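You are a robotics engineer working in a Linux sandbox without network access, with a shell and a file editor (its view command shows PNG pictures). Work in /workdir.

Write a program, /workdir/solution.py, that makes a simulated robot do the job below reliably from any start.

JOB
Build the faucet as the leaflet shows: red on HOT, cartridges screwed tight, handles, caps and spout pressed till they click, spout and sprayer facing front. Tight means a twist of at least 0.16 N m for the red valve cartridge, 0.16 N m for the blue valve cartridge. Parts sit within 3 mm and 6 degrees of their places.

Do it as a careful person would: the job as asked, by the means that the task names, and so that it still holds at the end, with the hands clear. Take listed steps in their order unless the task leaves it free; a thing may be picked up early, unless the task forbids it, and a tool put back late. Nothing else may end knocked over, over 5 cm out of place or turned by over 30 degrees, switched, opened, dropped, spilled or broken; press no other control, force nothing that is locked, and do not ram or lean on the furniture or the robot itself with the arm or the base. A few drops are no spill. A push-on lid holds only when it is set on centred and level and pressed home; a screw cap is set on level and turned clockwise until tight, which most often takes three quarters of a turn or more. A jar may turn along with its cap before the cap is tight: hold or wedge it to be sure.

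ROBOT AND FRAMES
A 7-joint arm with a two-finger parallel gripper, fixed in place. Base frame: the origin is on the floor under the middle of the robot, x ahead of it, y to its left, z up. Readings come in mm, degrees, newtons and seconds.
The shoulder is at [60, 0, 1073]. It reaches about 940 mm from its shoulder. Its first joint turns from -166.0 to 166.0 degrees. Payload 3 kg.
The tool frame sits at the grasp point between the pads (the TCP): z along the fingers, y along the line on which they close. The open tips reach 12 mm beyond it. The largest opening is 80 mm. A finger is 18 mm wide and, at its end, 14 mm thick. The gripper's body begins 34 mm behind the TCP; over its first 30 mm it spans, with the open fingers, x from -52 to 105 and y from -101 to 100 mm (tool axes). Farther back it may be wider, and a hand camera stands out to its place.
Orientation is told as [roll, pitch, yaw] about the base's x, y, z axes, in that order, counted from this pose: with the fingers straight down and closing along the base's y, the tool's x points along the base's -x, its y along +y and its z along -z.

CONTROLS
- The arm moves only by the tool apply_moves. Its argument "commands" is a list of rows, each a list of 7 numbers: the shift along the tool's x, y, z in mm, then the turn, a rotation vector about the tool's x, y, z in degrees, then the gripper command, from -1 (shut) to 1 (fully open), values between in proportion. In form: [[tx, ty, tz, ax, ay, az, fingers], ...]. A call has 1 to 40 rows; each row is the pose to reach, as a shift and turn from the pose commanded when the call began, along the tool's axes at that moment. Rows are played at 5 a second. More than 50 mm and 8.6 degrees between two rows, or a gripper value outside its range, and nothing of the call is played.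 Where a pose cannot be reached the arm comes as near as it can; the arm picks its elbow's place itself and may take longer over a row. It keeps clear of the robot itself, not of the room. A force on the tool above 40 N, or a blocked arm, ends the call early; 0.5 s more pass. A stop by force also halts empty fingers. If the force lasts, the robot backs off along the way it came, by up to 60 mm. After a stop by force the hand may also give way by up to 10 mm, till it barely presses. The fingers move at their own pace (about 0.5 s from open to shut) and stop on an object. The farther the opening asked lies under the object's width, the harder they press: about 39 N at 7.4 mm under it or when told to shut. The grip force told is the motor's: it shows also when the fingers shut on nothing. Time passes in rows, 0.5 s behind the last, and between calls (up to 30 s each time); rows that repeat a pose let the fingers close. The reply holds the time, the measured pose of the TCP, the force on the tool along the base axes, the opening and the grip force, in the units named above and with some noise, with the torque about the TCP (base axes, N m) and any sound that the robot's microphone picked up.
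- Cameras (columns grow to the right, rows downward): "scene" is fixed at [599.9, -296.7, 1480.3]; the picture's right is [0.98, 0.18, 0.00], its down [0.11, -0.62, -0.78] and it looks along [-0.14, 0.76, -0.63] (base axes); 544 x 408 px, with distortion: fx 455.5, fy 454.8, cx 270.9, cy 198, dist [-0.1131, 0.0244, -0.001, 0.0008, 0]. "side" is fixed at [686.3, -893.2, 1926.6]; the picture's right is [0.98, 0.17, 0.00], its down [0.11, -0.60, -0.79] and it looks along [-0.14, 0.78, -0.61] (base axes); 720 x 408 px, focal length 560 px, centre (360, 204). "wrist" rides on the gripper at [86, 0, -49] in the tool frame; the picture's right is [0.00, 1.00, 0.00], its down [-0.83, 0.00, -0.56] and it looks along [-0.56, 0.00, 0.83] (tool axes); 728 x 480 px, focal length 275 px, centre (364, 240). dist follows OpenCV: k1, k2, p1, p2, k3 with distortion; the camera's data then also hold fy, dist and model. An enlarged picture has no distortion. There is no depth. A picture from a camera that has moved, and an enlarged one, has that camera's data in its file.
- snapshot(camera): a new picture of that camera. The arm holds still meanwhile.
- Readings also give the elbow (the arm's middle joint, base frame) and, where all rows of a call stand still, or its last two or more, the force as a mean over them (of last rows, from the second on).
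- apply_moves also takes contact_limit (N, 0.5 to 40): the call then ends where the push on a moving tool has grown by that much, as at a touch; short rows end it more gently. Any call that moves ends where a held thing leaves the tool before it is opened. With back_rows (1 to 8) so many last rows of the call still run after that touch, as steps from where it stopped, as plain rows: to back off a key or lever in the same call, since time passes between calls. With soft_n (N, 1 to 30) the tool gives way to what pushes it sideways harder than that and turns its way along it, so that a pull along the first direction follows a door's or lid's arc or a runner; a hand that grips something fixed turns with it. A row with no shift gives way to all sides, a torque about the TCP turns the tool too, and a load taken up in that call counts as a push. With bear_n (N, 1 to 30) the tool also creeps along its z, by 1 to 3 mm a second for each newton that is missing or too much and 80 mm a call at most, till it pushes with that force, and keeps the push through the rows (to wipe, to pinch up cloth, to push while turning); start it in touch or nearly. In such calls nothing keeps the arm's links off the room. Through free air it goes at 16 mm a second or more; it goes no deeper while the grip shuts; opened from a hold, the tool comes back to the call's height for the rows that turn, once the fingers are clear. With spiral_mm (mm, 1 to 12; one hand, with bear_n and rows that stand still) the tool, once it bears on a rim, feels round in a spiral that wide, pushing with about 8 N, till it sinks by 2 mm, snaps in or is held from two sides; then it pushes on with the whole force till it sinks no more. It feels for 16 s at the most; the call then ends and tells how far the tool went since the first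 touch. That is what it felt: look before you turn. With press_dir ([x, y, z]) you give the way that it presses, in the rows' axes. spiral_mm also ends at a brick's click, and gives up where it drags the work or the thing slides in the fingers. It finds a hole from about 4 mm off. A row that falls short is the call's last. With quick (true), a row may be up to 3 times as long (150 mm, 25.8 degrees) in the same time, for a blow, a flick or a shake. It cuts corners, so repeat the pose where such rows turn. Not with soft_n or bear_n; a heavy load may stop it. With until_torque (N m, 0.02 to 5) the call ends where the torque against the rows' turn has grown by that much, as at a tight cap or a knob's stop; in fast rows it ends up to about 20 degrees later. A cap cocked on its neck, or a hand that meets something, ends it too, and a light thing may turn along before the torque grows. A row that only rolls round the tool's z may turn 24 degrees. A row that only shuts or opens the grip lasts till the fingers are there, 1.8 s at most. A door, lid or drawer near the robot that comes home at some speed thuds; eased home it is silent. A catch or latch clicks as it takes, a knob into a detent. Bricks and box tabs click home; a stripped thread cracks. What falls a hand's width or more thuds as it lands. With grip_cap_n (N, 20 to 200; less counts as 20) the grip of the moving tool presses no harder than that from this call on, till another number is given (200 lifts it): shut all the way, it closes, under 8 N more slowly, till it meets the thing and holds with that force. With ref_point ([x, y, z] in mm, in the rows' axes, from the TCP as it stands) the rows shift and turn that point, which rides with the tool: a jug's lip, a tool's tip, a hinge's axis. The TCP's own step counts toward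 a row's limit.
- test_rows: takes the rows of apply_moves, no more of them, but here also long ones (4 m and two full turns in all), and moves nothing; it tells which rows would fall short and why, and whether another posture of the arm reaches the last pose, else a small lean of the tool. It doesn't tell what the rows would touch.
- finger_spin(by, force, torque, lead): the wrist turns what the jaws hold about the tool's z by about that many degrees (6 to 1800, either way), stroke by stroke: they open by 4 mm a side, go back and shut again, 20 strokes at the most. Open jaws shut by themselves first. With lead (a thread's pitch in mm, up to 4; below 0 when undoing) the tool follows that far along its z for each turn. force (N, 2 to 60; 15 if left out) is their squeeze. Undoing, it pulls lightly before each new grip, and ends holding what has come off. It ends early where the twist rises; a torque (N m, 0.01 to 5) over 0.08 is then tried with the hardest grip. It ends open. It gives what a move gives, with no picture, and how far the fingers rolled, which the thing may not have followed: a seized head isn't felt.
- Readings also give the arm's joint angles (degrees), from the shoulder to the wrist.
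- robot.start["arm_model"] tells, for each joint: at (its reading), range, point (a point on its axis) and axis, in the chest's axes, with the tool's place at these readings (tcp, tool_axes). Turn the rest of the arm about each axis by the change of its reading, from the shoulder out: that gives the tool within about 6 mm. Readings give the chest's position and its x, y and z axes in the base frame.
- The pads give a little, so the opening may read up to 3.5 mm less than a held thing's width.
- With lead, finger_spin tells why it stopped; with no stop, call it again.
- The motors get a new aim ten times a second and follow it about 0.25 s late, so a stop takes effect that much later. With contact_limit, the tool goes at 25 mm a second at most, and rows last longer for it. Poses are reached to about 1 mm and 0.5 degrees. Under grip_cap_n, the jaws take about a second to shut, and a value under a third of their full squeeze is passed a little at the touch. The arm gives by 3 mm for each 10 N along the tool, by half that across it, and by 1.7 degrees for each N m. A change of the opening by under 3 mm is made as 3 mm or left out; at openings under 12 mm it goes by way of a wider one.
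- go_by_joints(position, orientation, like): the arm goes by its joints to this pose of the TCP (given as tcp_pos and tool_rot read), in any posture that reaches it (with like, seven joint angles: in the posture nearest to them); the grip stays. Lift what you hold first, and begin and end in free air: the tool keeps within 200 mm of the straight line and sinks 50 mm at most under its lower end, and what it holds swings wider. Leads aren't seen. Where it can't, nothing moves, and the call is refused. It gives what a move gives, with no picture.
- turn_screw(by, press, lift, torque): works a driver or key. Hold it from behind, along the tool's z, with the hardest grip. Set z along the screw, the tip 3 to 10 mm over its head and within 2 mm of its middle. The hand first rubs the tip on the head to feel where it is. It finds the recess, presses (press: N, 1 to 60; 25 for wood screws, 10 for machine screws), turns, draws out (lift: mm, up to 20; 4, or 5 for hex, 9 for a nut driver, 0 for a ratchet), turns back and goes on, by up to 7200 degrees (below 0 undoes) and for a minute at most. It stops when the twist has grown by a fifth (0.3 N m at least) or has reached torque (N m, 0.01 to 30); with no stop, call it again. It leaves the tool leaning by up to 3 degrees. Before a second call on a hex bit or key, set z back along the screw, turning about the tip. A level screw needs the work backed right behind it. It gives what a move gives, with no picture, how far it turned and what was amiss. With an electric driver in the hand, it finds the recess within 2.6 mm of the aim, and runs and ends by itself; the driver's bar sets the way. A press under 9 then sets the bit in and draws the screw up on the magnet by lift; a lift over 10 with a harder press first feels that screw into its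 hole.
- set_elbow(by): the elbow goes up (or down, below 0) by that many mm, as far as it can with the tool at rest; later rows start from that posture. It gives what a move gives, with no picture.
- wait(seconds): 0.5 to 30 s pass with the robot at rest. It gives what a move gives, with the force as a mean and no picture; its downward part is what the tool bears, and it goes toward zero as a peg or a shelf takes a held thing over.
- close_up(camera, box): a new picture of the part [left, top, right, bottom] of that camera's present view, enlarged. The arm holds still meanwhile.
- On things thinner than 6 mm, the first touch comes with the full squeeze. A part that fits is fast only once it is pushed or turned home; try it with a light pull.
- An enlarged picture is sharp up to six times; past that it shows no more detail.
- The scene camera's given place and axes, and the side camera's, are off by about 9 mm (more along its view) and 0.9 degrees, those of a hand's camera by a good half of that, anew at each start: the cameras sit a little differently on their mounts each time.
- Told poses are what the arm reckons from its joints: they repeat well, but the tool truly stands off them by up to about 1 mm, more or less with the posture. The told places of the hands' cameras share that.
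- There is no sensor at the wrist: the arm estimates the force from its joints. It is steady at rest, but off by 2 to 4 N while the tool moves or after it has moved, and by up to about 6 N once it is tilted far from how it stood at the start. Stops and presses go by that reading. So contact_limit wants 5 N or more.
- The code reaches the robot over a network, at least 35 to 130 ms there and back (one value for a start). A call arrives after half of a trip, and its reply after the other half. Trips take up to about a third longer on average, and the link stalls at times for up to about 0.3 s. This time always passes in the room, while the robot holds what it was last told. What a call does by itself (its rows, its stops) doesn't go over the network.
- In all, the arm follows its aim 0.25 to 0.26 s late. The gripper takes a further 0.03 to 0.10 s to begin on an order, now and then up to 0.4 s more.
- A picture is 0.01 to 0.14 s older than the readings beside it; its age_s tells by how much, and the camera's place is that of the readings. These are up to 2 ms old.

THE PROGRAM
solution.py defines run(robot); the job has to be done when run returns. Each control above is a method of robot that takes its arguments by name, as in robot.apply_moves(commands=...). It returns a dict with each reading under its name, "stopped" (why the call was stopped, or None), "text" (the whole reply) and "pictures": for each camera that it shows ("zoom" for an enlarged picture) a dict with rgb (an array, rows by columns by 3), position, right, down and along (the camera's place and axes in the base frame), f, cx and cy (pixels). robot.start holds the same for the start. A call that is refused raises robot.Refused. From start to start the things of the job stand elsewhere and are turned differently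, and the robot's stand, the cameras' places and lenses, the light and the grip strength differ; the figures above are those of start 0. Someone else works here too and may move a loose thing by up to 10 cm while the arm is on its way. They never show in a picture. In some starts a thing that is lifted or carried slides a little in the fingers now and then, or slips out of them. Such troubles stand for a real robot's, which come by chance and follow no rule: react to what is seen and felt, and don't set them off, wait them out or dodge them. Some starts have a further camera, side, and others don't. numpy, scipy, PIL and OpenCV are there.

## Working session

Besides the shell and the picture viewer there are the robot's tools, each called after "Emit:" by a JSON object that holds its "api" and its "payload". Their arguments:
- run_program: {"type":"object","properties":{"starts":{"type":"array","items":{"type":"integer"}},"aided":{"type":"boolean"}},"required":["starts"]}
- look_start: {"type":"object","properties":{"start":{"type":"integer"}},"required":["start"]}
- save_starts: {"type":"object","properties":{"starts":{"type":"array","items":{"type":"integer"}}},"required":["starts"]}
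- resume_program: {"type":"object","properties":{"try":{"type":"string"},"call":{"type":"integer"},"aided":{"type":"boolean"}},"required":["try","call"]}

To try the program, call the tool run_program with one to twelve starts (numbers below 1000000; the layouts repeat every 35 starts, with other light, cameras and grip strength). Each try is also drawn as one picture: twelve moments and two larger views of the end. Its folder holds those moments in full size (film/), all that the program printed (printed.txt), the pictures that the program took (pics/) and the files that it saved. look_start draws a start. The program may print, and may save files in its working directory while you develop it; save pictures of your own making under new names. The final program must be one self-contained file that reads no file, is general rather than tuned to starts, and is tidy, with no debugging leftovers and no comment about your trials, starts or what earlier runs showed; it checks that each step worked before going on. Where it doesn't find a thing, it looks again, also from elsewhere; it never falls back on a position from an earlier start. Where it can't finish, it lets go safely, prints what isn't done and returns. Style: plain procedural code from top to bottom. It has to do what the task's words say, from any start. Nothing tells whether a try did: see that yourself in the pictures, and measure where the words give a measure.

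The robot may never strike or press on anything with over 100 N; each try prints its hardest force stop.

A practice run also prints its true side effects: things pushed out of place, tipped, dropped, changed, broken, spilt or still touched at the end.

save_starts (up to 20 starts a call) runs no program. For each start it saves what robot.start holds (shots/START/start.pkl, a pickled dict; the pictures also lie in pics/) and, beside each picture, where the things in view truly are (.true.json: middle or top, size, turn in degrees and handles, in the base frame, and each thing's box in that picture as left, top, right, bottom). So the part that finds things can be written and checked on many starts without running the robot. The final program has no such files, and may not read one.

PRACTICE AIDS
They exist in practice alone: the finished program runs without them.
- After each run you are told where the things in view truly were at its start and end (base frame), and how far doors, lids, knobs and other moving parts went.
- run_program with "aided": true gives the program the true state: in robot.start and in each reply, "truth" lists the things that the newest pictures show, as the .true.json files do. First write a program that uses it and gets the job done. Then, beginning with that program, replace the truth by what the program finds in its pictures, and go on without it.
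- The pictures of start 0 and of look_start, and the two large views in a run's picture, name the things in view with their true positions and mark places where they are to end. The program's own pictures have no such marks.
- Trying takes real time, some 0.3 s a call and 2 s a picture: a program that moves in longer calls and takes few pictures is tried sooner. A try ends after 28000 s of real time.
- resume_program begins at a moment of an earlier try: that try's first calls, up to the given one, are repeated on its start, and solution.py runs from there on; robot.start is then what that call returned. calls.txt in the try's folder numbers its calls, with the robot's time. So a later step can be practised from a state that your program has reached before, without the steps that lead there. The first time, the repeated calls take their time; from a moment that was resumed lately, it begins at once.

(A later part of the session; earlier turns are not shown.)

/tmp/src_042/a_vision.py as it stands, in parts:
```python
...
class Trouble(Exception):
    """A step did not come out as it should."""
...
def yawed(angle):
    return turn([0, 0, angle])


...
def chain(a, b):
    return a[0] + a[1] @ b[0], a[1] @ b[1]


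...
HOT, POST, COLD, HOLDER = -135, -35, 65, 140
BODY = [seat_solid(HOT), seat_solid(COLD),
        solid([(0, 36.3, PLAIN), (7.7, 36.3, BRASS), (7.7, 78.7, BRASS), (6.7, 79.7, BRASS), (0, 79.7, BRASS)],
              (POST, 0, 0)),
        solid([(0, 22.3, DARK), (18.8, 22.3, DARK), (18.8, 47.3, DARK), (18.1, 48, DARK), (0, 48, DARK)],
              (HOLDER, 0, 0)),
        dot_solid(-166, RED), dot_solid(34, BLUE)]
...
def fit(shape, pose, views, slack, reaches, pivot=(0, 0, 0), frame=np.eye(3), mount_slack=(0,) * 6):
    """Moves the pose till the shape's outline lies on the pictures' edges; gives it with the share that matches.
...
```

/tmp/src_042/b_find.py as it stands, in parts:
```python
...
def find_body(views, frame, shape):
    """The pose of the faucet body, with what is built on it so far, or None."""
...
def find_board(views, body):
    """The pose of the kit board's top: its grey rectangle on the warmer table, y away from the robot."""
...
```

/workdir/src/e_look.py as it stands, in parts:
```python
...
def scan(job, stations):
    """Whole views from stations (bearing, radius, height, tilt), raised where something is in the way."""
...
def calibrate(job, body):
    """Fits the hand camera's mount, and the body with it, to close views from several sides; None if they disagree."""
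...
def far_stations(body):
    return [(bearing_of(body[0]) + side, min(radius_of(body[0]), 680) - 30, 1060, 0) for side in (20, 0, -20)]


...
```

```bash
cd /workdir && ls && wc -l src/*.py && cat src/e_look.py
```

```text
__pycache__
dev
pics
runs
shots
solution.py
src
start0
  408 src/a_vision.py
  194 src/b_find.py
  376 src/c_plan.py
  135 src/d_move.py
  326 src/e_look.py
  390 src/f_job.py
   42 src/z_dev.py
 1871 total
# ---------------------------------------------------------------- looking

def look(job, point=None, size=0, name='wrist'):
    """A view of a camera without the hand, enlarged to a ball round a point if one is given."""
    lens = job['lenses'][name]
    if point is None:
        picture = job['robot'].snapshot(camera=name)['pictures'][name]
    else:
        place, rot = chain(job['tool'] if name == 'wrist' else (np.zeros(3), np.eye(3)), lens['pose'])
        pixel, depth = project(dict(lens, place=place, axes=rot.T), point)
        half = lens['frame'] * np.clip(size * lens['f'] / depth / lens['frame'][1], 1 / 12, 1 / 2)
        pixel = np.clip(pixel, half, lens['frame'] - half)
        box = np.round(np.r_[pixel - half, pixel + half]).astype(int).tolist()
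        picture = job['robot'].close_up(camera=name, box=box)['pictures']['zoom']
    balls = hand_balls(job['reading']['grip_width']) + [0, 0, 0, 0.7 if name == 'wrist' else 3]
    fingers, palm = balls[:-len(PALM)], balls[-len(PALM):]
    groups = [fingers[(fingers[:, 1] * side > 0) & (abs(fingers[:, 2] - z) < 16)] for side in (1, -1) for z in (0, -25)]
    groups += [palm[palm[:, 2] > -100], palm[palm[:, 2] < -100]] if name != 'wrist' else []
    groups = [np.c_[point_of(job['tool'], group[:, :3]), group[:, 3]] for group in groups]
    return screened(dict(make_view(picture, lens['mount']), tool=job['tool']), groups)


def viewpoints(job, point, size, but=()):
    """Two tool poses from which the hand camera sees a ball round a point from different sides."""
    eye, axes = job['lenses']['wrist']['pose']
    poses, costs = [], []
    for yaw in range(-90, 181, 30):
        for tilt in (0, -15):
            for distance in np.array([125, 180, 250, 330]) + 1.2 * size:
                for off in (0, 18):
                    rot = pointing(bearing_of(point) + yaw, tilt)
                    poses.append((point - rot @ (eye + distance * turn([0, off, 0]) @ axes[:, 2]), rot))
                    costs.append(0.12 * distance + 0.03 * abs(yaw) + 0.2 * off)
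    blocks = obstacles(job, but)
    costs = costs + 2 * strain_of(poses, load_balls(job) + [0, 0, 0, 12], obstacles(job))
    rays = np.array([point_of(pose, eye) for pose in poses]) - point
    if but:
        sight = point + rays[:, None] * np.linspace(0.2, 1, 16)[:, None]
        costs += np.maximum(25 - gaps(sight, blocks[2:]).min(1), 0)
    first = costs.argmin()
    second = (costs + np.maximum(50 - np.array([angle_between(ray, rays[first]) for ray in rays]), 0)).argmin()
    if not np.isfinite(costs[first]):
        raise Trouble('there is no place to look from')
    return [poses[first], poses[second]]


def look_round(job, point, size, but=()):
    views = []
    for pose in viewpoints(job, point, size, but):
        travel(job, pose)
        views.append(look(job, point, size + 22))
    return views


def scan(job, stations):
    """Whole views from stations (bearing, radius, height, tilt), raised where something is in the way."""
    views = []
    for bearing, radius, height, tilt in stations:
        poses = [(at_bearing(bearing, radius - lift / 3, height + lift), pointing(bearing, tilt))
                 for lift in (0, 50, 100, 170)]
        free = np.isfinite(strain_of(poses, load_balls(job) + [0, 0, 0, 20], obstacles(job)))
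        if free.any():
            travel(job, poses[free.argmax()])
            views.append(behind(look(job), [in_hand(job)] if job['held'] else []))
    return views


def in_hand(job):
    return dict(job['held'], pose=chain(job['tool'], job['held']['pose']))


def calibrate(job, body):
    """Fits the hand camera's mount, and the body with it, to close views from several sides; None if they disagree."""
    post = point_of(body, (POST, 0, 45))
    views = []
    for yaw, tilt, height in ((-90, 0, 150), (-30, -25, 140), (0, 20, 230), (40, -20, 200), (90, 15, 140)):
        radius = min(radius_of(post) - 20, 700 - 3 * max(tilt, 0))
        rot = pointing(bearing_of(post) + yaw, tilt)
        high, low = ((at_bearing(bearing_of(post), radius, body[0][2] + z), rot) for z in (290, height))
        for pose in (shifted(job['tool'], (high[0][2] - job['tool'][0][2]) * UP), high, low):
            travel(job, pose)
        views.append(look(job, post, 120))
    go(job, high, 32)
    pose, score = fit(BODY, body, views, (8, 8, 8, 0, 0, 2), (12, 10, 8, 5, 3, 2, 1.2, 1),
                      mount_slack=(6, 6, 6, 0.6, 0.6, 0.6))
    log('calibrate', pose[0].round(1), round(score, 2), views[0]['mount'].round(2))  # dev
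    return pose if score > 0.35 else None


def first_look(job):
    """Finds the body and the board on the table that the scene camera looks at, and calibrates the hand camera."""
    place, rot = job['lenses']['scene']['pose']
    bearing = bearing_of(place + rot[:, 2] * (750 - place[2]) / rot[2, 2])
    set_fingers(job, 80)
    go(job, shifted(job['tool'], max(1110 - job['tool'][0][2], 0) * UP), 32)
    for offset, radius in ((0, 390), (12, 480), (-45, 420), (45, 420)):
        job['lenses']['wrist']['mount'][:] = 0
        frame = at_bearing(bearing + offset, 620, 750), yawed(bearing + offset - 90)
        views = scan(job, [(bearing + offset + side, radius, 1110, -5) for side in (-30, -5, 20)])
        body = find_body(views, frame, BODY)
        body = body and calibrate(job, body)
        if body:
            views += scan(job, far_stations(body))
            # The brass parts look alike from both ends; the holder and the dots tell which way round the body is.
            job['body'] = max((body, chain(body, (np.array([2. * POST, 0, 0]), yawed(180)))),
                              key=lambda pose: fit(BODY, pose, views, (0,) * 6, (3,))[1])
            job['board'] = find_board(views, job['body'])
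            return views
    raise Trouble('the faucet body is not to be seen')


def far_stations(body):
    return [(bearing_of(body[0]) + side, min(radius_of(body[0]), 680) - 30, 1060, 0) for side in (20, 0, -20)]


def list_parts(job, views, refuted=()):
    """Replaces the list of loose things by what the views show, but for finds that a closer look has refuted."""
    wanted = [kind for kind, _ in STEPS[len(job['built']):]]
    if job['held']:
        del wanted[[kind is job['held']['kind'] for kind in wanted].index(True)]
    levels = (-3,) if job['surveys'] == 0 else (-12, 0, 22, 36)
    kept = [thing for thing in job['things'] if still_there(thing, views)]
    if job['surveys'] and job['surveys'] % 2 == 0:
        # Every other time the dark assembly is left out of the views, since it can outweigh a dark part beside it.
        views = [behind(view, [dict(kind=dict(shape=assembly(job) + DECK), pose=job['body'])]) for view in views]
    volume = carve(views, shifted(job['board'], 40 * job['board'][1][:, 1]), 580, 272, np.arange(-12, 228, LAYER))
    blank(volume, body_blocks(assembly(job), job['body']))
    job['things'] = find_parts(views, volume, wanted, kept, refuted, levels)
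    job['surveys'] += 1
    log_things(job)  # dev


def survey(job, refuted=()):
    """Looks over the whole board again, each time from somewhat different places."""
    bearing = bearing_of(job['board'][0]) + (0, 9, -9)[job['surveys'] % 3]
    stations = [(bearing + side, (390, 450, 420)[job['surveys'] % 3], 1090, 0) for side in (-32, 0, 32)]
    if not job['held']:
        set_fingers(job, 80)
    views = scan(job, stations + far_stations(job['body']))
    body, score = fit(assembly(job), job['body'], views, (1, 1, 0, 0, 0, 0.3), (4, 3))
    if score < 0.35 or max(apart(body, job['body'])) > 2:
        body = find_body(views, job['board'], assembly(job))
        if body is None:
            raise Trouble('the faucet body is not to be seen')
        job['body'] = np.r_[body[0][:2], job['body'][0][2]], body[1]
        list_parts(job, views, refuted)
        measure_body(job)
    else:
        list_parts(job, views, refuted)


def firm_shape(job):
    """The assembly with edges only on the parts that have no play."""
    shape = list(BODY)
    for kind, x in job['built']:
        shape += moved(plain(kind['shape']) if kind['joint'] == 'loose' else kind['shape'], [x, 0, kind['home']])
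    return shape


def measure_body(job):
    """Corrects the body's pose from close views of both its ends."""
    views = [view for x in (HOT, COLD) for view in look_round(job, point_of(job['body'], (x, 0, 60)), 70)]
    if job['held']:
        views = [behind(view, [in_hand(dict(job, tool=view['tool']))]) for view in views]
    job['body'] = fit(firm_shape(job), job['body'], views, (5, 5, 0, 0, 0, 2), (6, 4, 3, 2, 1.2))[0]
    log('measure_body', job['body'][0].round(1))  # dev


def unhidden(job, view, thing):
    """The view without what other loose things in front of this one hide."""
    depth = project(view, middle_of(thing))[1]
    return behind(view, [other for other in job['things'] if other is not thing
                         and project(view, point_of(other['pose'], other['kind']['skin']))[1].mean() < depth])


def in_plain_view(job, view, thing):
    """Whether little stands between the camera and the thing's outline."""
    points = outline(thing['kind']['shape'], thing['pose'], view)[0]
    sight = points[:, None] + (camera(view)[0] - points)[:, None] * np.linspace(0.1, 1, 24)[:, None]
    return (gaps(sight, obstacles(job, [thing])[4:]).min(1) > 0).sum() > 0.7 * len(points)


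def floats(job, thing, pose):
    """Whether a thing in this pose would rest on nothing, as a part that is only drawn on the leaflet seems to."""
    blocks = obstacles(job, [thing])
    return gaps(point_of(pose, thing['kind']['skin']), blocks[:2] + blocks[4:]).min() > 9


def end_for_end(kind, pose):
    return chain(pose, (2 * kind['middle'], turn([0, 180, 0])))


def fit_loose(kind, views, guesses):
    """The best fit of a loose part from the guesses, with its score."""
    best = guesses[0], 0
    for guess in guesses:
        if best[1] < 0.75:
            best = max(best, refit(kind, guess, views, (9, 6, 4, 2.5, 1.5)), key=lambda found: found[1])
    if 'stubby' in kind:
        # The outline fits either way round; the right way also explains the socket, wherever that shows.
        ends = best, refit(kind, end_for_end(kind, best[0]), views, (4, 2.5, 1.5))
        edges = [sum(len(outline(kind['shape'], pose, view)[0]) for view in views) for pose, _ in ends]
        log('   ends', np.round([ends[0][1], ends[1][1]], 2), edges)  # dev
        best = ends[np.argmax(np.sqrt(edges) * [score for _, score in ends])]
    pose, score = best
    if kind['round']:
        middle, axis = point_of(pose, kind['middle']), pose[1][:, 2]
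        if angle_between(axis, UP) < 12:
            flat = fit(kind['shape'], (middle - kind['middle'], np.eye(3)), views, (3, 3, 3, 0, 0, 0), (3, 2, 1.5))
            pose, score = flat if flat[1] > score - 0.12 else best
        # With one of its cross axes level, a round part offers grasps whose fingers are level too.
        axis = pose[1][:, 2]
        level = unit(np.cross(UP, axis if abs(axis[2]) < 0.999 else pose[0] - SHOULDER))
        level = unit(level - axis * (level @ axis))
        pose = pose[0], np.array([np.cross(level, axis), level, axis]).T
    return pose, score


def rivals_of(kind):
    """The other kinds of round part that a round one might be taken for."""
    kinds = {each['name']: each for each, _ in STEPS if each['round'] and kind['round'] and each is not kind}
    return [each for each in kinds.values() if abs(each['width'] - kind['width']) < 2]


def inspect(job, thing):
    """Corrects a loose thing's pose from two close views, and tells whether it is there and no other kind of part."""
    kind, middle = thing['kind'], middle_of(thing)
    set_fingers(job, 80)
    views = [unhidden(job, view, thing) for view in look_round(job, middle, kind['size'], [thing])]
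    if kind['round']:
        rots = [rot for way in ('upright', 'lying') for rot, _ in stances_of(kind, way)]
        rots += [yawed(yaw) @ turn([0, 28, 0]) for yaw in range(0, 360, 90)]
    else:
        rots = [thing['pose'][1] @ yawed(roll) for roll in (range(30, 360, 30) if kind is SPRAYER else (-12, 12))]
    pose, score = fit_loose(kind, views, [thing['pose']] + [(middle - rot @ kind['middle'], rot) for rot in rots])
    log_fit(job, 'inspect', dict(thing, pose=pose), views, score, pose[1][:, 2].round(2))  # dev
    if score < 0.36 or floats(job, thing, pose):
        return False
    middle, rots = point_of(pose, kind['middle']), [pose[1]] + (rots[:1] if score > 0.6 else rots)
    for rival in rivals_of(kind):
        if fit_loose(rival, views, [(middle - rot @ rival['middle'], rot) for rot in rots])[1] > score + 0.03:
            log('   rival wins', rival['name'])  # dev
            return False
    # The collar is the same either way up.
    thing['pose'] = end_for_end(kind, pose) if kind is COLLAR and pose[1][2, 2] < -0.3 else pose
    return True


def confirm(job, thing):
    """Checks in a new view that the thing is still where it was seen, unless it is hidden from there."""
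    kind = thing['kind']
    view = unhidden(job, look(job, middle_of(thing), kind['size'] + 15), thing)
    dull, gleaming = (fit(kind['shape'], thing['pose'], [dict(view, glossy=glossy)], (1.5, 1.5, 0.5, 1, 1, 1),
                          (4, 2.5, 1.5), kind['middle']) for glossy in (False, True))
    pose, score = gleaming if gleaming[1] > dull[1] + 0.25 else dull
    log_fit(job, 'confirm', dict(thing, pose=pose), [view], score, in_plain_view(job, view, thing))  # dev
    gone = score < 0.25 or np.linalg.norm(point_of(pose, kind['middle']) - middle_of(thing)) > 3.5
    if gone and in_plain_view(job, view, thing):
        raise Trouble(f"the {kind['name']} is no longer where it was seen")


def measure_hold(job, views):
    """Corrects the pose of the held part in the hand; it may have slid or swung between the pads."""
    held, tool = job['held'], job['tool']
    kind, known = held['kind'], held.get('known', held['pose'])
    slack = (2, 0.3, 2, 0.7, 3, 0.7) if kind['round'] else (2, 0.4, 2, 2, 3, 1.5)
    reaches = (6, 4, 2.5, 1.5, 1, 0.8) if kind['size'] > 20 else (3, 2, 1.5, 1, 0.8)
    down = unit(-tool[1][2] * [1, 0, 1])
    slides = [0 * down, 7 * down, 14 * down, 21 * down, 6 * down[::-1] * [1, 0, -1], 6 * down[::-1] * [-1, 0, 1]]
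    tilts = (0, 10, -10, 22, -22) if kind['round'] else (0, 5, -5, 12, -12, 22, -22)
    guesses = [(slide, tilt, False) for tilt in tilts for slide in slides]
    # In a gleam, a black part can look lighter than what is behind it.
    guesses.insert(1, (0 * down, 0, kind['round']))
    best = held['pose'], 0
    for slide, tilt, glossy in guesses:
        if best[1] < 0.8 * held['score']:
            guess = chain(tool, chain((slide, turn([0, tilt, 0])), known))
            pose, score = fit(kind['shape'], guess, [dict(view, glossy=glossy) for view in views], slack, reaches,
                              inverse(known)[0], tool[1])
            pose = chain(inverse(tool), pose)
            score -= 0.1 * any((*slide, tilt, glossy)) + 0.1 * apart(pose, known)[1] / kind['size']
            best = max(best, (pose, score), key=lambda found: found[1])
    log('   hold moved', np.round(apart(best[0], held['pose']), 1))  # dev
    if best[1] > (0.32 if kind['round'] else 0.2):
        # Later fits start from the first one, unless the part has plainly slid, so that their errors don't add up.
        stays = 'known' in held and max(apart(best[0], known)) < 7
        held.update(pose=best[0], score=min(best[1], 0.7), known=known if stays else best[0])
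    log_fit(job, 'hold', in_hand(job), views, best[1])  # dev


def measure_site(job, view, x):
    """Corrects the body's position from a close view of one of its places, and tells whether it shows there."""
    shape = [piece for piece in firm_shape(job) if piece['at'][0] == x]
    pose, score = fit(shape, job['body'], [view], (1.5, 1.5, 0, 0, 0, 0), (4, 2.5, 1.5, 1, 0.8))
    log('   site moved', (pose[0] - job['body'][0]).round(2), round(score, 2))  # dev
    log_view('site', shape, pose, [view])  # dev
    there = score > 0.25 and apart(pose, job['body'])[0] < 4
    job['body'] = pose if there else job['body']
    return there


def scene_views(job, point):
    """An enlarged view of the scene camera, aligned on the body, or none where the body doesn't show well."""
    view = look(job, point, 170, 'scene')
    score = fit(firm_shape(job), job['body'], [behind(view, [in_hand(job)])], (0,) * 6, (4, 3, 2, 1.5),
                mount_slack=(2, 2, 2, 0.1, 0.1, 0.1))[1]
    log('   scene', round(score, 2))  # dev
    return [view] if score > 0.35 else []


def seated(job, thing, x, height):
    """Whether a close view shows the part upright at its place on the body, at a height and facing front."""
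    kind = thing['kind']
    home = chain(job['body'], (np.array([x, 0, height]), np.eye(3)))
    shape = kind['shape'] + moved(plain([piece for piece in assembly(job) if piece['at'][0] == x]), [-x, 0, -height])
    views = [look(job, point_of(home, kind['middle']), kind['size'] + 15)]
    for wide in (False, True):
        views += look_round(job, point_of(home, kind['middle']), kind['size']) if wide else []
        pose, score = fit(shape, home, views, (0.7, 0.7, 3, 1, 1, 3), (5, 3, 2, 1.2))
        off, rot = chain(inverse(home), pose)
        log_fit(job, 'seated', dict(thing, pose=pose), views, score, off.round(1), turn_of(rot).round(1))  # dev
        tilt = angle_between(rot[:, 2], UP) if kind['round'] else apart(pose, home)[1]
        shows = score > (0.15 if wide and kind['joint'] == 'loose' else 0.3)
        if shows and np.hypot(*off[:2]) < 2.8 and abs(off[2]) < 2.6 and tilt < 5:
            return True
    return False
```

```bash
cd /workdir && cat src/f_job.py; cat /tmp/t3.py
```

```text
# ---------------------------------------------------------------- handling parts

def locate(job, kind, x):
    """The loose part of a kind that is nearest to its place, freshly seen."""
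    refuted = []
    for tries in range(11):
        if tries == 2:
            # A part that slipped out over its place may have fallen right onto it.
            job['things'].append(dict(kind=kind, pose=home_site(kind, job['body'], x)['pose'], score=0, rise=50))
        elif tries:
            survey(job, refuted[-2:] if tries % 3 != 1 else [])
        things = [thing for thing in job['things'] if thing['kind'] is kind]
        place = point_of(job['body'], (x, 0, 0))
        thing = min(things, key=lambda each: np.linalg.norm(each['pose'][0] - place), default=None)
        if thing and not inspect(job, thing):
            job['things'] = [other for other in job['things'] if other is not thing]
            refuted.append(thing)
        elif thing:
            job['rear'] = max(REAR, point_of(chain(inverse(job['board']), thing['pose']), kind['skin'])[:, 1].max() + 8)
            foot = point_of(inverse(job['body']), thing['pose'][0])
            thing['on_body'] = np.hypot(foot[0] - x, foot[1]) < 8 and thing['pose'][1][2, 2] > 0.9
            thing['rise'] = max(kind['hover'] - foot[2], 12) if thing['on_body'] else 50
            return thing
    raise Lost(f"the {kind['name']} is not to be seen")


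def in_stand(job, thing):
    place, rot = thing['pose']
    return not thing['kind']['round'] and rot[2, 2] > 0.98 and place[2] < job['board'][0][2] + 10


def spare_sites(job, kind, x, blocks):
    """Where a part can be left to be taken anew: on the board, and a tall one also turned at its place."""
    lying = stances_of(kind, 'lying')
    if not kind['round']:
        turned = [home_site(kind, job['body'], x, yaw) for yaw in range(30, 360, 30)]
        return turned + board_sites(kind, job['board'], blocks, lying[::5])
    sites = board_sites(kind, job['board'], blocks, stances_of(kind, 'upright') + lying[:12:2])
    # A cap is so low that the leaning hand can turn it over only by letting it go a little over the board.
    return sites + [dict(site, pose=shifted(site['pose'], 16 * UP), cost=200) for site in sites if 'stubby' in kind]


def plan_direct(job, thing, x, blocks, whim=0):
    return plan_move(thing, [home_site(thing['kind'], job['body'], x)], blocks, whim)


def plan_step(job, thing, x, whim):
    """How to take a part to its place: at once, or else by way of a pose in which it is taken anew."""
    kind, rot, blocks = thing['kind'], thing['pose'][1], obstacles(job, [thing])
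    plans = [plan_direct(job, thing, x, blocks, whim)]
    if plans[0]['cost'] > 140 + whim:
        sites = spare_sites(job, kind, x, blocks)
        upright = [dict(site, cost=100) for site in sites if site['pose'][1][2, 2] > 0.9]
        then = [home_site(kind, job['body'], x)] + upright[::2]
        plans.append(plan_move(thing, sites, blocks, whim, then))
        if in_stand(job, thing):
            plans.append(plan_swing(thing, blocks,
                                    lambda pose: 30 + plan_direct(job, dict(thing, pose=pose), x, blocks)['cost']))
        elif min(plan['cost'] for plan in plans) > 500 and rot[2, 2] < 0.9:
            # A part that lies in a tight spot is lifted only a little, and may be left in the open just as it hangs.
            thing['rise'] = 15
            hanging = [(yawed(yaw) @ rot, -(kind['skin'] @ rot[2]).min()) for yaw in range(0, 360, 30)]
            sites += [dict(site, cost=100) for site in board_sites(kind, job['board'], blocks, hanging)]
            plans.append(plan_move(thing, sites, blocks, whim, then))
    return min(plans, key=lambda plan: plan['cost'])


def take(job, thing, grasp):
    """Grips a thing and lifts it. Gives False, with the hand free again, if it sits fast on the body."""
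    kind = thing['kind']
    goal = chain(thing['pose'], grasp['pose'])
    set_fingers(job, grasp['width'] + 2 * GAP)
    travel(job, backed(goal, APPROACH))
    confirm(job, thing)
    go(job, backed(goal, 30), 8)
    go(job, goal, 4, contact_limit=9)
    confirm(job, thing)
    set_fingers(job, 0)
    if not (grasp['width'] - 5 if grasp['exact'] else 5) < job['reading']['grip_width'] < grasp['width'] + 5:
        raise Trouble(f"the fingers did not close on the {kind['name']}")
    place, rot = chain(inverse(job['tool']), thing['pose'])
    if kind['round'] and grasp['exact']:
        level = swing(rot[:, 2], rot[:, 2] * [1, 0, 1])
        place, rot = level @ place * [1, 0, 1], level @ rot
    job['things'] = [other for other in job['things'] if other is not thing]
    job['held'] = dict(grasp, kind=kind, pose=(place, rot), score=0.6)
    if thing['on_body'] and play(job, line(job['tool'], shifted(job['tool'], 6 * UP), 0.6), contact_limit=9):
        release(job)
        return False
    go(job, shifted(goal, thing['rise'] * UP), 8)
    if grasp['exact']:
        measure_hold(job, [look(job, middle_of(in_hand(job)) - 8 * UP, kind['size'] + 16)])
    return True


def release(job):
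    """Opens the fingers and draws them off the part."""
    thing = dict(in_hand(job), rise=50)
    job['held'] = None
    job['things'].append(thing)
    set_fingers(job, thing['width'] + 2 * GAP)
    go(job, backed(job['tool'], APPROACH), 10)


def placing(job, site, spins):
    """The best tool pose that has the held part at a site, with its cost; a round part may be spun about its axis."""
    kind, (place, rot) = job['held']['kind'], site['pose']
    rots = [rot]
    if kind['round']:
        now = in_hand(job)['pose'][1]
        rots = [turn(spin * rot[:, 2]) @ swing(now[:, 2], rot[:, 2]) @ now for spin in spins]
    poses = [chain((place, each), inverse(job['held']['pose'])) for each in rots]
    places, rots = (np.array([pose[i] for pose in poses]) for i in (0, 1))
    costs = stop_costs(job['held']['width'], places, rots, site['hover'], obstacles(job))
    return poses[costs.argmin()], costs.min()


def bring(job, site, extra):
    """Carries the held part over a site, extra higher than it is aimed from; gives the tool pose for its rest there."""
    goal, cost = placing(job, site, range(0, 360, 5))
    log('   placing cost', np.round(cost), 'lean', round(angle_between(goal[1][:, 2], -UP)))  # dev
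    if not np.isfinite(cost):
        raise Trouble(f"the {job['held']['kind']['name']} can't be put down as it is held")
    travel(job, shifted(goal, (site['hover'] + extra) * UP))
    return goal


def aim(job, site):
    """Lines the held part up over its place on the body by sight, and gives the tool pose at which it has slid down."""
    kind, surveys = job['held']['kind'], job['surveys']
    on_body = chain(inverse(job['body']), site['pose'])
    for _ in range(6):
        foot = in_hand(job)['pose'][0]
        views = [look(job, (middle_of(in_hand(job)) + foot) / 2 - 14 * UP, max(kind['size'] + 12, 46))]
        # Where the part hides its place, a whole view or a fresh survey has to vouch for the body.
        found = (measure_site(job, behind(views[0], [in_hand(job)]), site['x'])
                 or job['surveys'] > surveys or body_stays(job))
        if found:
            measure_hold(job, views + (scene_views(job, foot) if not kind['round'] else []))
        else:
            draw_back(job)
            survey(job)
        site['pose'] = chain(job['body'], on_body)
        goal, cost = placing(job, site, [0])
        hover = shifted(goal, site['hover'] * UP)
        distance, angle = apart(hover, job['tool'])
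        log('   aim', round(distance, 1), round(angle, 1), np.round(cost))  # dev
        if not found or angle > 6 or not np.isfinite(cost):
            bring(job, site, 0)
        elif distance > 4:
            go(job, hover, 8)
        else:
            return goal
    raise Trouble(f"the {kind['name']} could not be lined up")


def body_stays(job):
    """Whether a whole view shows the body where it is thought to be."""
    pose, score = fit(assembly(job), job['body'], [behind(look(job), [in_hand(job)])], (1, 1, 0, 0, 0, 0.3), (4, 3, 2))
    log('   body stays', round(score, 2), np.round(apart(pose, job['body']), 1))  # dev
    return score > 0.3 and max(apart(pose, job['body'])) < 2


def lower(job, goal, site, feel):
    """Lets the held part down till it touches, feels for the fit if told to, and tells whether it slid to its rest."""
    def height():
        return job['tool'][0][2] - goal[0][2]

    def sink():
        heights = [height()]
        while heights[-1] > -20:
            heights.append(heights[-1] - (1 if heights[-1] < 3 or heights[-1] > site['entry'] - 3 else 2.5))
        log('   miss', (point_of(job['tool'], job['held']['pose'][0]) - point_of(goal, job['held']['pose'][0]))[:2].round(1))  # dev
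        play(job, [shifted(job['tool'], (each - heights[0]) * UP) for each in heights[1:]], contact_limit=6)
        log('   sunk to', round(height(), 1), 'of', round(site['entry'], 1))  # dev

    close_in(job, shifted(goal, (site['entry'] + 3) * UP), job['held']['pose'][0])
    sink()
    if feel and height() > max(site['entry'] - 3, 2.5):
        bear(job, 6, 3, spiral_mm=1.5 + feel)
        sink()
    for _ in range(3):
        if 2 < height() < site['entry'] - 3:
            bear(job, 9, 12, soft_n=4)
            log('   borne to', round(height(), 1))  # dev
    return height() < 2.5


def put(job, site):
    """Sets the held part at a site, presses it home where it has to click, and lets go. Tells whether it clicked."""
    kind = job['held']['kind']
    if site['x'] is None:
        goal = bring(job, site, 0)
        play(job, line(job['tool'], shifted(goal, -5 * UP), 1.5), contact_limit=6)
        release(job)
        return False
    # The hand comes in high, as the part may have slid down in the fingers on the way.
    bring(job, site, 14)
    for tries in range(5):
        goal = aim(job, site)
        job['snaps'] = 0
        if lower(job, goal, site, tries + kind['round']):
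            for force in (16, 24, 30, 30) if site['final'] and kind['joint'] == 'click' else ():
                if not job['snaps']:
                    bear(job, force, 10)
            release(job)
            return job['snaps'] > 0
        go(job, shifted(job['tool'], (goal[0][2] + site['hover'] - job['tool'][0][2]) * UP), 6)
    raise Trouble(f"the {kind['name']} would not go down")


def screw(job, kind, x):
    """Turns a cartridge that stands in its seat, and tells whether it took the torque twice running."""
    place = point_of(job['body'], kind['middle'] + [x, 0, kind['rest'] + 3])
    goal = place, pointing(bearing_of(place))
    set_fingers(job, kind['width'] + 2 * GAP)
    travel(job, backed(goal, APPROACH))
    close_in(job, goal, np.zeros(3), contact_limit=9)
    tight = 0
    for _ in range(6):
        if tight < 2:
            stopped = call(job, 'finger_spin', by=1200, force=15, torque=0.25, lead=2)
            tight = tight + 1 if 'torque asked' in str(stopped) else 0
    job['opening'] = job['reading']['grip_width']
    go(job, backed(job['tool'], APPROACH), 10)
    return tight == 2


def make_room(job, thing, x):
    """Swings the spout round in its stand where that eases the way to a thing, and tells whether it did."""
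    spout = next((other for other in job['things'] if other['kind'] is SPOUT and in_stand(job, other)), None)
    if spout is None or spout is thing:
        return False
    others = obstacles(job, [thing, spout])

    def hardship(pose):
        blocks = others + (blocks_of(SPOUT['shape'], pose) if pose else [])
        by_stages = 130 + min(take_costs(grip, thing, blocks).min() for grip in grips_of(thing['kind']))
        return min(plan_direct(job, thing, x, blocks)['cost'], by_stages)

    now = hardship(spout['pose'])
    if not hardship(None) < now - 80:
        return False
    spout = locate(job, SPOUT, POST)
    if not any(other is thing for other in job['things']):
        return True
    blocks = obstacles(job, [spout])
    plan = plan_swing(spout, blocks, lambda pose: hardship(pose)
                      + 0.2 * min(plan_direct(job, dict(spout, pose=pose), POST, blocks)['cost'], 160))
    log('   room', now, plan['cost'])  # dev
    if plan['cost'] < now:
        swivel(job, spout, plan)
    return plan['cost'] < now


def swivel(job, thing, plan):
    """Swings a tall part round in its stand."""
    log('   SWING', thing['kind']['name'], plan['angle'], round(plan['cost']))  # dev
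    thing['rise'] = SWING_RISE
    take(job, thing, plan['grasp'])
    follow(job, [swung(job['tool'], plan['pivot'], angle) for angle in np.linspace(0, plan['angle'], 40)])
    play(job, line(job['tool'], shifted(job['tool'], -(SWING_RISE + 4) * UP), 1), contact_limit=6)
    release(job)


def set_aside(job):
    """Puts the held part down where it does no harm; at the worst just as it hangs from the upright hand."""
    kind, (place, rot), blocks = job['held']['kind'], job['held']['pose'], obstacles(job)
    x = next(x for each, x in STEPS[len(job['built']):] + STEPS if each is kind)
    height = max(point_of((place, rot), kind['skin'])[:, 2].max(), 15) - place[2]
    hanging = board_sites(kind, job['board'], blocks, [(pointing(yaw) @ rot, height) for yaw in range(0, 360, 45)])
    sites = spare_sites(job, kind, x, blocks) + [dict(site, cost=300) for site in hanging]
    put(job, min(sites, key=lambda site: site['cost'] + placing(job, site, range(0, 360, 15))[1]))


def draw_back(job, steps=4):
    """Takes the hand up out of the kit, and from far out also in towards the robot."""
    if not job['held']:
        set_fingers(job, max(job['opening'], min(job['reading']['grip_width'] + 2 * GAP, 80)))
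    for _ in range(steps):
        place, rot = job['tool']
        height, radius = place[2] - job['board'][0][2], radius_of(place)
        if height > 110 and radius > 620:
            radius = max(radius - 25, 620)
        goal = at_bearing(bearing_of(place), radius, place[2] + 60), rot
        if height < 260 and np.isfinite(strain_of([goal], load_balls(job), [])[0]):
            go(job, goal, 12)


def recover(job):
    """After trouble: frees the hand and looks at the board anew."""
    if job['held']:
        draw_back(job, 1)
        set_aside(job)
    draw_back(job)
    survey(job)


def build(job, kind, x):
    """Does one step of the leaflet and checks it."""
    why, failures = None, 0
    for _ in range(12):
        try:
            if why:
                recover(job)
                why = None
            unwind(job)
            thing = locate(job, kind, x)
            plan = plan_step(job, thing, x, 10 * failures)
            if plan['cost'] > 160 and make_room(job, thing, x):
                continue
            if not np.isfinite(plan['cost']):
                raise Trouble(f"the hand has no way to move the {kind['name']}")
            if 'angle' in plan:
                swivel(job, thing, plan)
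                continue
            log_plan(thing, plan)  # dev
            fast = put(job, plan['site']) if take(job, thing, plan['grasp']) else True
            if not plan['site']['final']:
                continue
            if kind['joint'] == 'thread':
                fast = (fast or seated(job, thing, x, kind['rest'])) and screw(job, kind, x)
            if (fast or kind['joint'] == 'loose') and seated(job, thing, x, kind['home']):
                job['things'].pop()
                job['built'].append((kind, x))
                return
            raise Trouble(f"the {kind['name']} is not home")
        except Trouble as trouble:
            log('TROUBLE', trouble)  # dev
            why, failures = trouble, failures + 1
    raise why or Trouble(f"the {kind['name']} did not get to its place")


# ---------------------------------------------------------------- the job

def new_job(robot):
    job = dict(robot=robot, held=None, body=None, board=None, things=[], built=[], lenses={}, snaps=0, surveys=0,
               rear=REAR, opening=min(robot.start['grip_width'], 80))
    note(job, robot.start)
    for name in ('wrist', 'scene'):
        view = make_view(robot.start['pictures'][name], np.zeros(6))
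        pose = view['place'], view['axes'].T
        job['lenses'][name] = dict(pose=chain(inverse(job['tool']), pose) if name == 'wrist' else pose, f=view['f'],
                                   middle=view['middle'], mount=view['mount'],
                                   frame=np.array(view['clear'].shape[::-1]))
    return job


def align_scene_camera(job):
    """Fits the scene camera's mount to the body as the hand camera has measured it."""
    view = look(job, point_of(job['body'], (0, 0, 45)), 170, 'scene')
    lens = job['lenses']['scene']
    fits = []
    for shift in [(x, y) for x in (0, -24, 24) for y in (0, -24, 24)]:
        lens['mount'][:] = *shift, 0, 0, 0, 0
        score = fit(BODY, job['body'], [view], (0,) * 6, (18, 14, 10, 6, 4, 2),
                    mount_slack=(8, 8, 12, 0.9, 0.9, 0.9))[1]
        fits.append((score, lens['mount'].tolist()))
    lens['mount'][:] = max(fits)[1]
    log('scene', round(max(fits)[0], 2), lens['mount'].round(1))  # dev


def let_go(job):
    """Ends with nothing in the hand and the hand clear of the kit."""
    try:
        if job['held']:
            draw_back(job)
            set_aside(job)
    except Trouble:
        if job['held']:
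            play(job, line(job['tool'], shifted(job['tool'], -300 * UP), 4), contact_limit=7)
            release(job)
    set_fingers(job, max(job['opening'], 40))
    travel(job, high_station(job))


def run(robot):
    job = new_job(robot)
    try:
        list_parts(job, first_look(job))
        align_scene_camera(job)
        for kind, x in STEPS:
            log('=====', kind['name'], x, job['reading']['clock'])  # dev
            build(job, kind, x)
    except (Trouble, Lost, robot.Refused) as why:
        print(f'Stopped: {why}. Not done:', ', '.join(kind['name'] for kind, _ in STEPS[len(job['built']):]))
    try:
        let_go(job)
    except (Trouble, robot.Refused) as why:
        print(f'The hand could not be drawn clear: {why}.')
exec(open('/workdir/dev/load.py').read())
import time
from multiprocessing import Pool
cv2.setNumThreads(1)
EYE=np.array([86.,0,-49]); AX=np.array([[0,1,0],[-.8268,0,-.5625],[-.5625,0,.8268]]).T
class Fake:
    def __init__(s,p): s.p=p
    def snapshot(s,camera): return dict(pictures={camera:s.p})
def view_of(run,n,true,syn,mount):
    p=saved_pic(run,n)
    v=make_view(p,true-syn); eye,axes=camera(v)
    tool=chain((v['place'],v['axes'].T),inverse((EYE,AX)))
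    p=dict(p,position=eye,right=axes[0],down=axes[1],along=axes[2])
    job=dict(robot=Fake(p),tool=tool,reading=dict(grip_width=80),lenses=dict(wrist=dict(mount=mount)))
    return look(job)
FINE=(12,10,8,5,3,2,1.2,1)
def one(a):
    run,seed=a; rng=np.random.default_rng(seed)
    l=[l for l in open('/workdir/runs/%s/log.txt'%run) if l.startswith('calibrate')][-1]
    true=mount_of(run); place=np.array([float(x) for x in l.split('[')[1].split(']')[0].split()])
    ns=[int(os.path.basename(f)[:3]) for f in sorted(glob.glob('/workdir/runs/%s/pics/*.png'%run))]; ns=[n for n in ns if n][:8]
    syn=rng.normal(0,1,6)*[3,3,5,.32,.32,.32]*2
    m=np.zeros(6); vs=[view_of(run,n,true,syn,m) for n in ns]
    sc=saved_pic(run,0) if 0 else None
    bearing=bearing_of(vs[1]['place'])+5
    b=find_body(vs[:3],(at_bearing(bearing,620,750),yawed(bearing-90)),BODY)
    if b is None: return run,None,syn
    out=[]
    for slack,reaches,dz in (((8,8,8,0,0,2),FINE,0),((12,12,12,0,0,3),(24,20,16)+FINE,0),((12,12,12,0,0,3),(32,28,24,20,16)+FINE,0),((12,12,12,0,0,3),(20,16)+FINE,1),((12,12,12,0,0,3),(20,16)+FINE,-1)):
        m[:]=0; t=time.time()
        ray=unit(point_of(b,(POST,0,45))-vs[1]['place'])
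        p,s=fit(BODY,shifted(b,dz*25*ray),vs[3:],slack,reaches,mount_slack=(6,6,6,.6,.6,.6))
        post=point_of(p,(POST,0,0))
        out.append((s,min(np.linalg.norm(p[0]-place),np.linalg.norm(point_of(p,(2*POST,0,0))-place)),time.time()-t))
    return run,(min(np.linalg.norm(b[0]-place),np.linalg.norm(point_of(b,(2*POST,0,0))-place)),out),syn
if __name__=='__main__':
    runs=[os.path.basename(os.path.dirname(f)) for f in sorted(glob.glob('/workdir/runs/0[34]*/log.txt')) if os.path.basename(os.path.dirname(f))[:3] in('030','034','035','039','049') and '146' not in f]
    with Pool(4) as P: R=P.map(one,[(r,i*7+k) for i,r in enumerate(runs) for k in range(3)])
    pickle.dump(R,open('/tmp/R.pkl','wb'))
    print(len(R),'no body',sum(r[1] is None for r in R))
    G=[r for r in R if r[1]]
    print('first guess off',np.percentile([r[1][0] for r in G],[50,90,99,100]).round(0))
    A=np.array([r[1][1] for r in G])
    for k in range(A.shape[1]): print(k,'good',((A[:,k,0]>.35)&(A[:,k,1]<2)).sum(),'accepted wrong',((A[:,k,0]>.35)&(A[:,k,1]>=2)).sum(),'t',A[:,k,2].mean().round(2))
    best=A[np.arange(len(A)),A[:,:,0].argmax(1)]; print('best of all',((best[:,0]>.35)&(best[:,1]<2)).sum(),'of',len(A))
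    for r in G:
        a=np.array(r[1][1])
        if ((a[:,0]>.35)&(a[:,1]>=2)).any() or not (a[:,0]>.35).any(): print(r[0],round(r[1][0]),a[:,0].round(2),a[:,1].round(1),r[2].round(1))
```

```bash
cd /workdir && cat src/d_move.py; cat dev/build.py; cat dev/s.py
```

```text
# ---------------------------------------------------------------- moving the hand
# A job is a dict with the robot, its last readings and all that is known of the kit.

def note(job, reply):
    """Keeps a reply's readings and counts the clicks that it heard."""
    rot = Rotation.from_euler('xyz', reply['tool_rot'], degrees=True).as_matrix() @ TOOL_DOWN
    job.update(reading=reply, tool=(np.array(reply['tcp_pos'], float), rot))
    sounds = [text for text in reply['text'].splitlines() if text.startswith('heard')]
    job['snaps'] += sum('snap' in sound or 'click' in sound for sound in sounds)


def call(job, control, **arguments):
    """Runs a control and tells why it stopped early, if it did."""
    reply = getattr(job['robot'], control)(**arguments)
    note(job, reply)
    log_call(job, control, arguments)  # dev
    if job['held'] and reply['grip_width'] < 3:
        name, job['held'] = job['held']['kind']['name'], None
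        raise Trouble(f'the {name} slipped out of the fingers')
    return reply['stopped']


def play(job, poses, **options):
    """Moves the tool through poses, one a row, and tells why it stopped early, if it did."""
    while poses:
        rows = []
        for pose in poses[:40]:
            shift, rot = chain(inverse(job['tool']), pose)
            if np.linalg.norm(turn_of(rot)) > 150:
                break
            rows.append([*shift, *turn_of(rot), job['opening'] / 40 - 1])
        stopped = call(job, 'apply_moves', commands=np.array(rows).tolist(), **options)
        if stopped or 'bear_n' in options:
            return stopped
        if 'out of reach' in job['reading']['text'] and max(apart(job['tool'], poses[len(rows) - 1])) > 3:
            raise Trouble('the arm fell short')
        poses = poses[len(rows):]
        poses = line(job['tool'], poses[0], 32) + poses[1:] if poses else []
    return None


def line(start, goal, step):
    """Poses along the straight line to goal, at most a step apart."""
    distance, angle = apart(start, goal)
    shift, twist = goal[0] - start[0], turn_of(start[1].T @ goal[1])
    shares = np.linspace(0, 1, 2 + int(max(distance / step, angle / 7.5)))[1:]
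    return [(start[0] + share * shift, start[1] @ turn(share * twist)) for share in shares]


def follow(job, poses, **options):
    stopped = play(job, poses, **options)
    if stopped:
        raise Trouble(f'the hand was stopped: {stopped}')


def go(job, pose, step=15, **options):
    follow(job, line(job['tool'], pose, step), **options)


def close_in(job, goal, point, **options):
    """Comes down to goal, steering so that a point in the tool's frame comes in on its line.

    A joint shows its play whenever it turns round, so the hand keeps sinking while it is steered.
    """
    go(job, shifted(goal, 18 * UP), 8, **options)
    for left in np.arange(12, -1, -1.5):
        miss = point_of(goal, point) - point_of(job['tool'], point)
        if left < 12 and np.hypot(*miss[:2]) < 0.35:
            return go(job, shifted(job['tool'], miss[2] * UP), 3, **options)
        go(job, shifted(job['tool'], miss * [0.6, 0.6, 1] + left * UP), 3, **options)
    return None


def set_fingers(job, opening):
    if opening != job['opening']:
        job['opening'] = opening
        play(job, [job['tool']] * 2)


def bear(job, force, rows, **options):
    """Pushes straight down with a force for a while, then eases off."""
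    play(job, [job['tool']] * rows, bear_n=force, press_dir=(-job['tool'][1][2]).tolist(), **options)
    play(job, [shifted(job['tool'], 0.3 * (force - 3) * UP)] * 2)


def assembly(job):
    """The body's shape with all that is built on it."""
    return BODY + [piece for kind, x in job['built'] for piece in moved(kind['shape'], [x, 0, kind['home']])]


def obstacles(job, but=()):
    """All known blocks; the first four are the board, the table, the leaflet and the wall."""
    blocks = board_blocks(job['board'], job['rear']) if job['board'] else []
    blocks += body_blocks(assembly(job), job['body']) if job['body'] else []
    return blocks + [each for thing in job['things'] if not any(thing is other for other in but)
                     for each in blocks_of(thing['kind']['shape'], thing['pose'])]


def load_balls(job):
    """Balls round the hand and what it holds, in the tool's frame."""
    if not job['held']:
        return hand_balls(job['opening'])
    points = point_of(job['held']['pose'], skin(job['held']['kind']['shape'], 3, 6, 25)[:, :3])
    return np.vstack([hand_balls(job['reading']['grip_width']), np.c_[points, np.full(len(points), 4)]])


def raise_elbow(job):
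    """Brings the elbow back over the line from the shoulder to the wrist, where the planning expects it."""
    wrist = postures(job['tool'][0][None], job['tool'][1][None])[0][0, 0]
    aside = (job['reading']['elbow'] - SHOULDER) @ unit(np.cross(UP, wrist - SHOULDER))
    log('   elbow aside', round(aside)) if abs(aside) > 60 else 0  # dev
    if abs(aside) > 60:
        call(job, 'set_elbow', by=150)


def travel(job, goal):
    """Takes the hand to a pose by a way that keeps clear of all that is known."""
    roll = job['reading']['joint angles'][6]
    follow(job, plan_route(job['tool'], roll, goal, load_balls(job), obstacles(job), bool(job['held'])))
    raise_elbow(job)


def high_station(job):
    bearing = bearing_of(job['tool'][0])
    return at_bearing(bearing, 500, 1120), pointing(bearing)


def unwind(job):
    """Takes the arm back to its usual posture if its first and third joints have wound up against each other."""
    if abs(job['reading']['joint angles'][2]) > 75:
        travel(job, high_station(job))
        bearing = bearing_of(job['tool'][0])
        with suppress(job['robot'].Refused):
            call(job, 'go_by_joints', position=job['tool'][0].tolist(), orientation=[0, 0, bearing],
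                 like=[bearing, 0, 0, 120, 0, 60, 0])
import glob,sys
final='--final' in sys.argv
out=[]
for f in sorted(glob.glob('/workdir/src/[a-%s]_*.py'%('y' if final else 'z'))):
    L=open(f).read().rstrip('\n').split('\n')
    out.append('\n'.join(l for l in L if not (final and l.endswith('# dev'))))
s='\n\n\n'.join(out)+'\n'
for a in sys.argv[1:]:
    if a!='--final': s+='\n'+a+'\n'
open('/workdir/solution.py','w').write(s); compile(s,'solution.py','exec'); print(len(s.split('\n')),'lines')
import sys,glob,re,os
# compact summary of runs
for a in sys.argv[1:]:
  for d in sorted(glob.glob('/workdir/runs/%s_start*'%a.zfill(3) if a.isdigit() else '/workdir/runs/'+a),key=lambda d:int(d.split('start')[1])):
    if not os.path.exists(d+'/log.txt'): print(d,'no log'); continue
    L=open(d+'/log.txt').read().split('\n'); out=[]; step='init'; t=0; ev=[]
    def flush():
        if ev: out.append('  [%s] '%step+' | '.join(ev))
    for i,l in enumerate(L):
        s=l.strip()
        if s.startswith('====='): flush(); ev=[]; w=s.split(); step=' '.join(w[1:-1])+' L%d'%(i+1)
        elif s.startswith('.'):
            m=re.search(r' t ([\d.]+) ',s); t=m.group(1) if m else t
            for k in ('thud','crack','out of reach','blocked'):
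                if k in s and not (k=='out of reach' and 'set_e' in s): ev.append(k.upper())
        elif s.startswith('TROUBLE'): ev.append('!! '+s[8:75])
        elif s.startswith(('SWING','room')): ev.append(s[:40])
        elif s.startswith('PLAN'):
            m=re.search(r'cost (\S+) .* lean (\d+) (\w+)',s)
            if float(m.group(1))>110 or m.group(3)!='final' or int(m.group(2))>25: ev.append('plan %s c%s lean%s %s'%(s.split(' cost')[0][5:],*m.groups()))
        elif s.startswith('hold moved'):
            a_,b_=map(float,re.findall(r'[\d.]+',s))
            if a_>3.5 or b_>4: ev.append('hold %.1f/%.1f'%(a_,b_))
        elif s.startswith('v') and ' score ' in s:
            sc=float(re.search(r'score (\S+)',s).group(1)); tl=float(re.search(r'tilt (\S+)',s).group(1))
            if sc<0.42 or ('inspect' in s and tl>6): ev.append('%s %.2f t%.0f'%(s.split('.')[0],sc,tl))
        elif s.startswith('sunk'):
            if float(s.split()[2])>2.5: ev.append(s[:4]+s[7:].replace(' of ','/'))
        elif s.startswith('borne') and float(s.split()[2])>2.5: ev.append(s)
        elif s.startswith('body ') and 'stays' not in s and not step=='init': ev.append('SURVEY')
        elif s.startswith('body stays') and float(s.split()[2])<0.3: ev.append(s)
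        elif s.startswith('calibrate') and float(re.search(r'\] ([\d.]+)',s).group(1))<0.5: ev.append(s)
        elif s.startswith('scene') and float(s.split()[1])<0.4: ev.append(s[:10])
        elif s.startswith(('Traceback','File')) or 'Error' in s: ev.append(s[:110])
    flush()
    print(os.path.basename(d),'t',t,L[-2] if len(L)>1 else '',open(d+'/printed.txt').read().strip()[:200]); print('\n'.join(o[:900] for o in out)) if out else None
```

```bash
cd /workdir && python3 - <<'E'
p='src/e_look.py'; s=open(p).read()
old="""    pose, score = fit(BODY, body, views, (8, 8, 8, 0, 0, 2), (12, 10, 8, 5, 3, 2, 1.2, 1),
                      mount_slack=(6, 6, 6, 0.6, 0.6, 0.6))
"""
new="""    pose, score = fit(BODY, body, views, (12, 12, 12, 0, 0, 3), (32, 28, 24, 20, 16, 12, 10, 8, 5, 3, 2, 1.2, 1),
                      mount_slack=(6, 6, 6, 0.6, 0.6, 0.6))
"""
assert old in s; s=s.replace(old,new)
s=s.replace("return pose if score > 0.35 else None\n\n\ndef first_look","return pose if score > 0.45 else None\n\n\ndef first_look")
old=s[s.index("        views = scan(job, [(bearing + offset + side, radius, 1110, -5)"):s.index("    raise Trouble('the faucet body is not to be seen')\n\n\ndef far_stations")]
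new="""        with suppress(Trouble):
            views = scan(job, [(bearing + offset + side, radius, 1110, -5) for side in (-30, -5, 20)])
            body = find_body(views, frame, BODY)
            body = body and calibrate(job, body)
            if body:
                views += scan(job, far_stations(body))
                # The brass parts look alike from both ends; the holder and the dots tell which way round the body is.
                job['body'] = max((body, chain(body, (np.array([2. * POST, 0, 0]), yawed(180)))),
                                  key=lambda pose: fit(BODY, pose, views, (0,) * 6, (3,))[1])
                job['board'] = find_board(views, job['body'])
                return views
"""
s=s.replace(old,new); open(p,'w').write(s)
E
grep -h '^calibrate' runs/0[34]*/log.txt | awk -F'] ' '{print $2}' | awk '{print $1}' | sort | uniq -c | head -30; python3 dev/build.py; awk 'length>120 && !/# dev$/' src/[a-f]*.py
```

```text
      1 0.27
      2 0.28
      1 0.59
      1 0.63
      4 0.64
      1 0.66
      4 0.68
      3 0.69
      9 0.7
      5 0.71
      6 0.72
      9 0.73
      2 0.74
      4 0.75
     10 0.76
      1 0.77
      3 0.78
      1 0.79
1885 lines
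```

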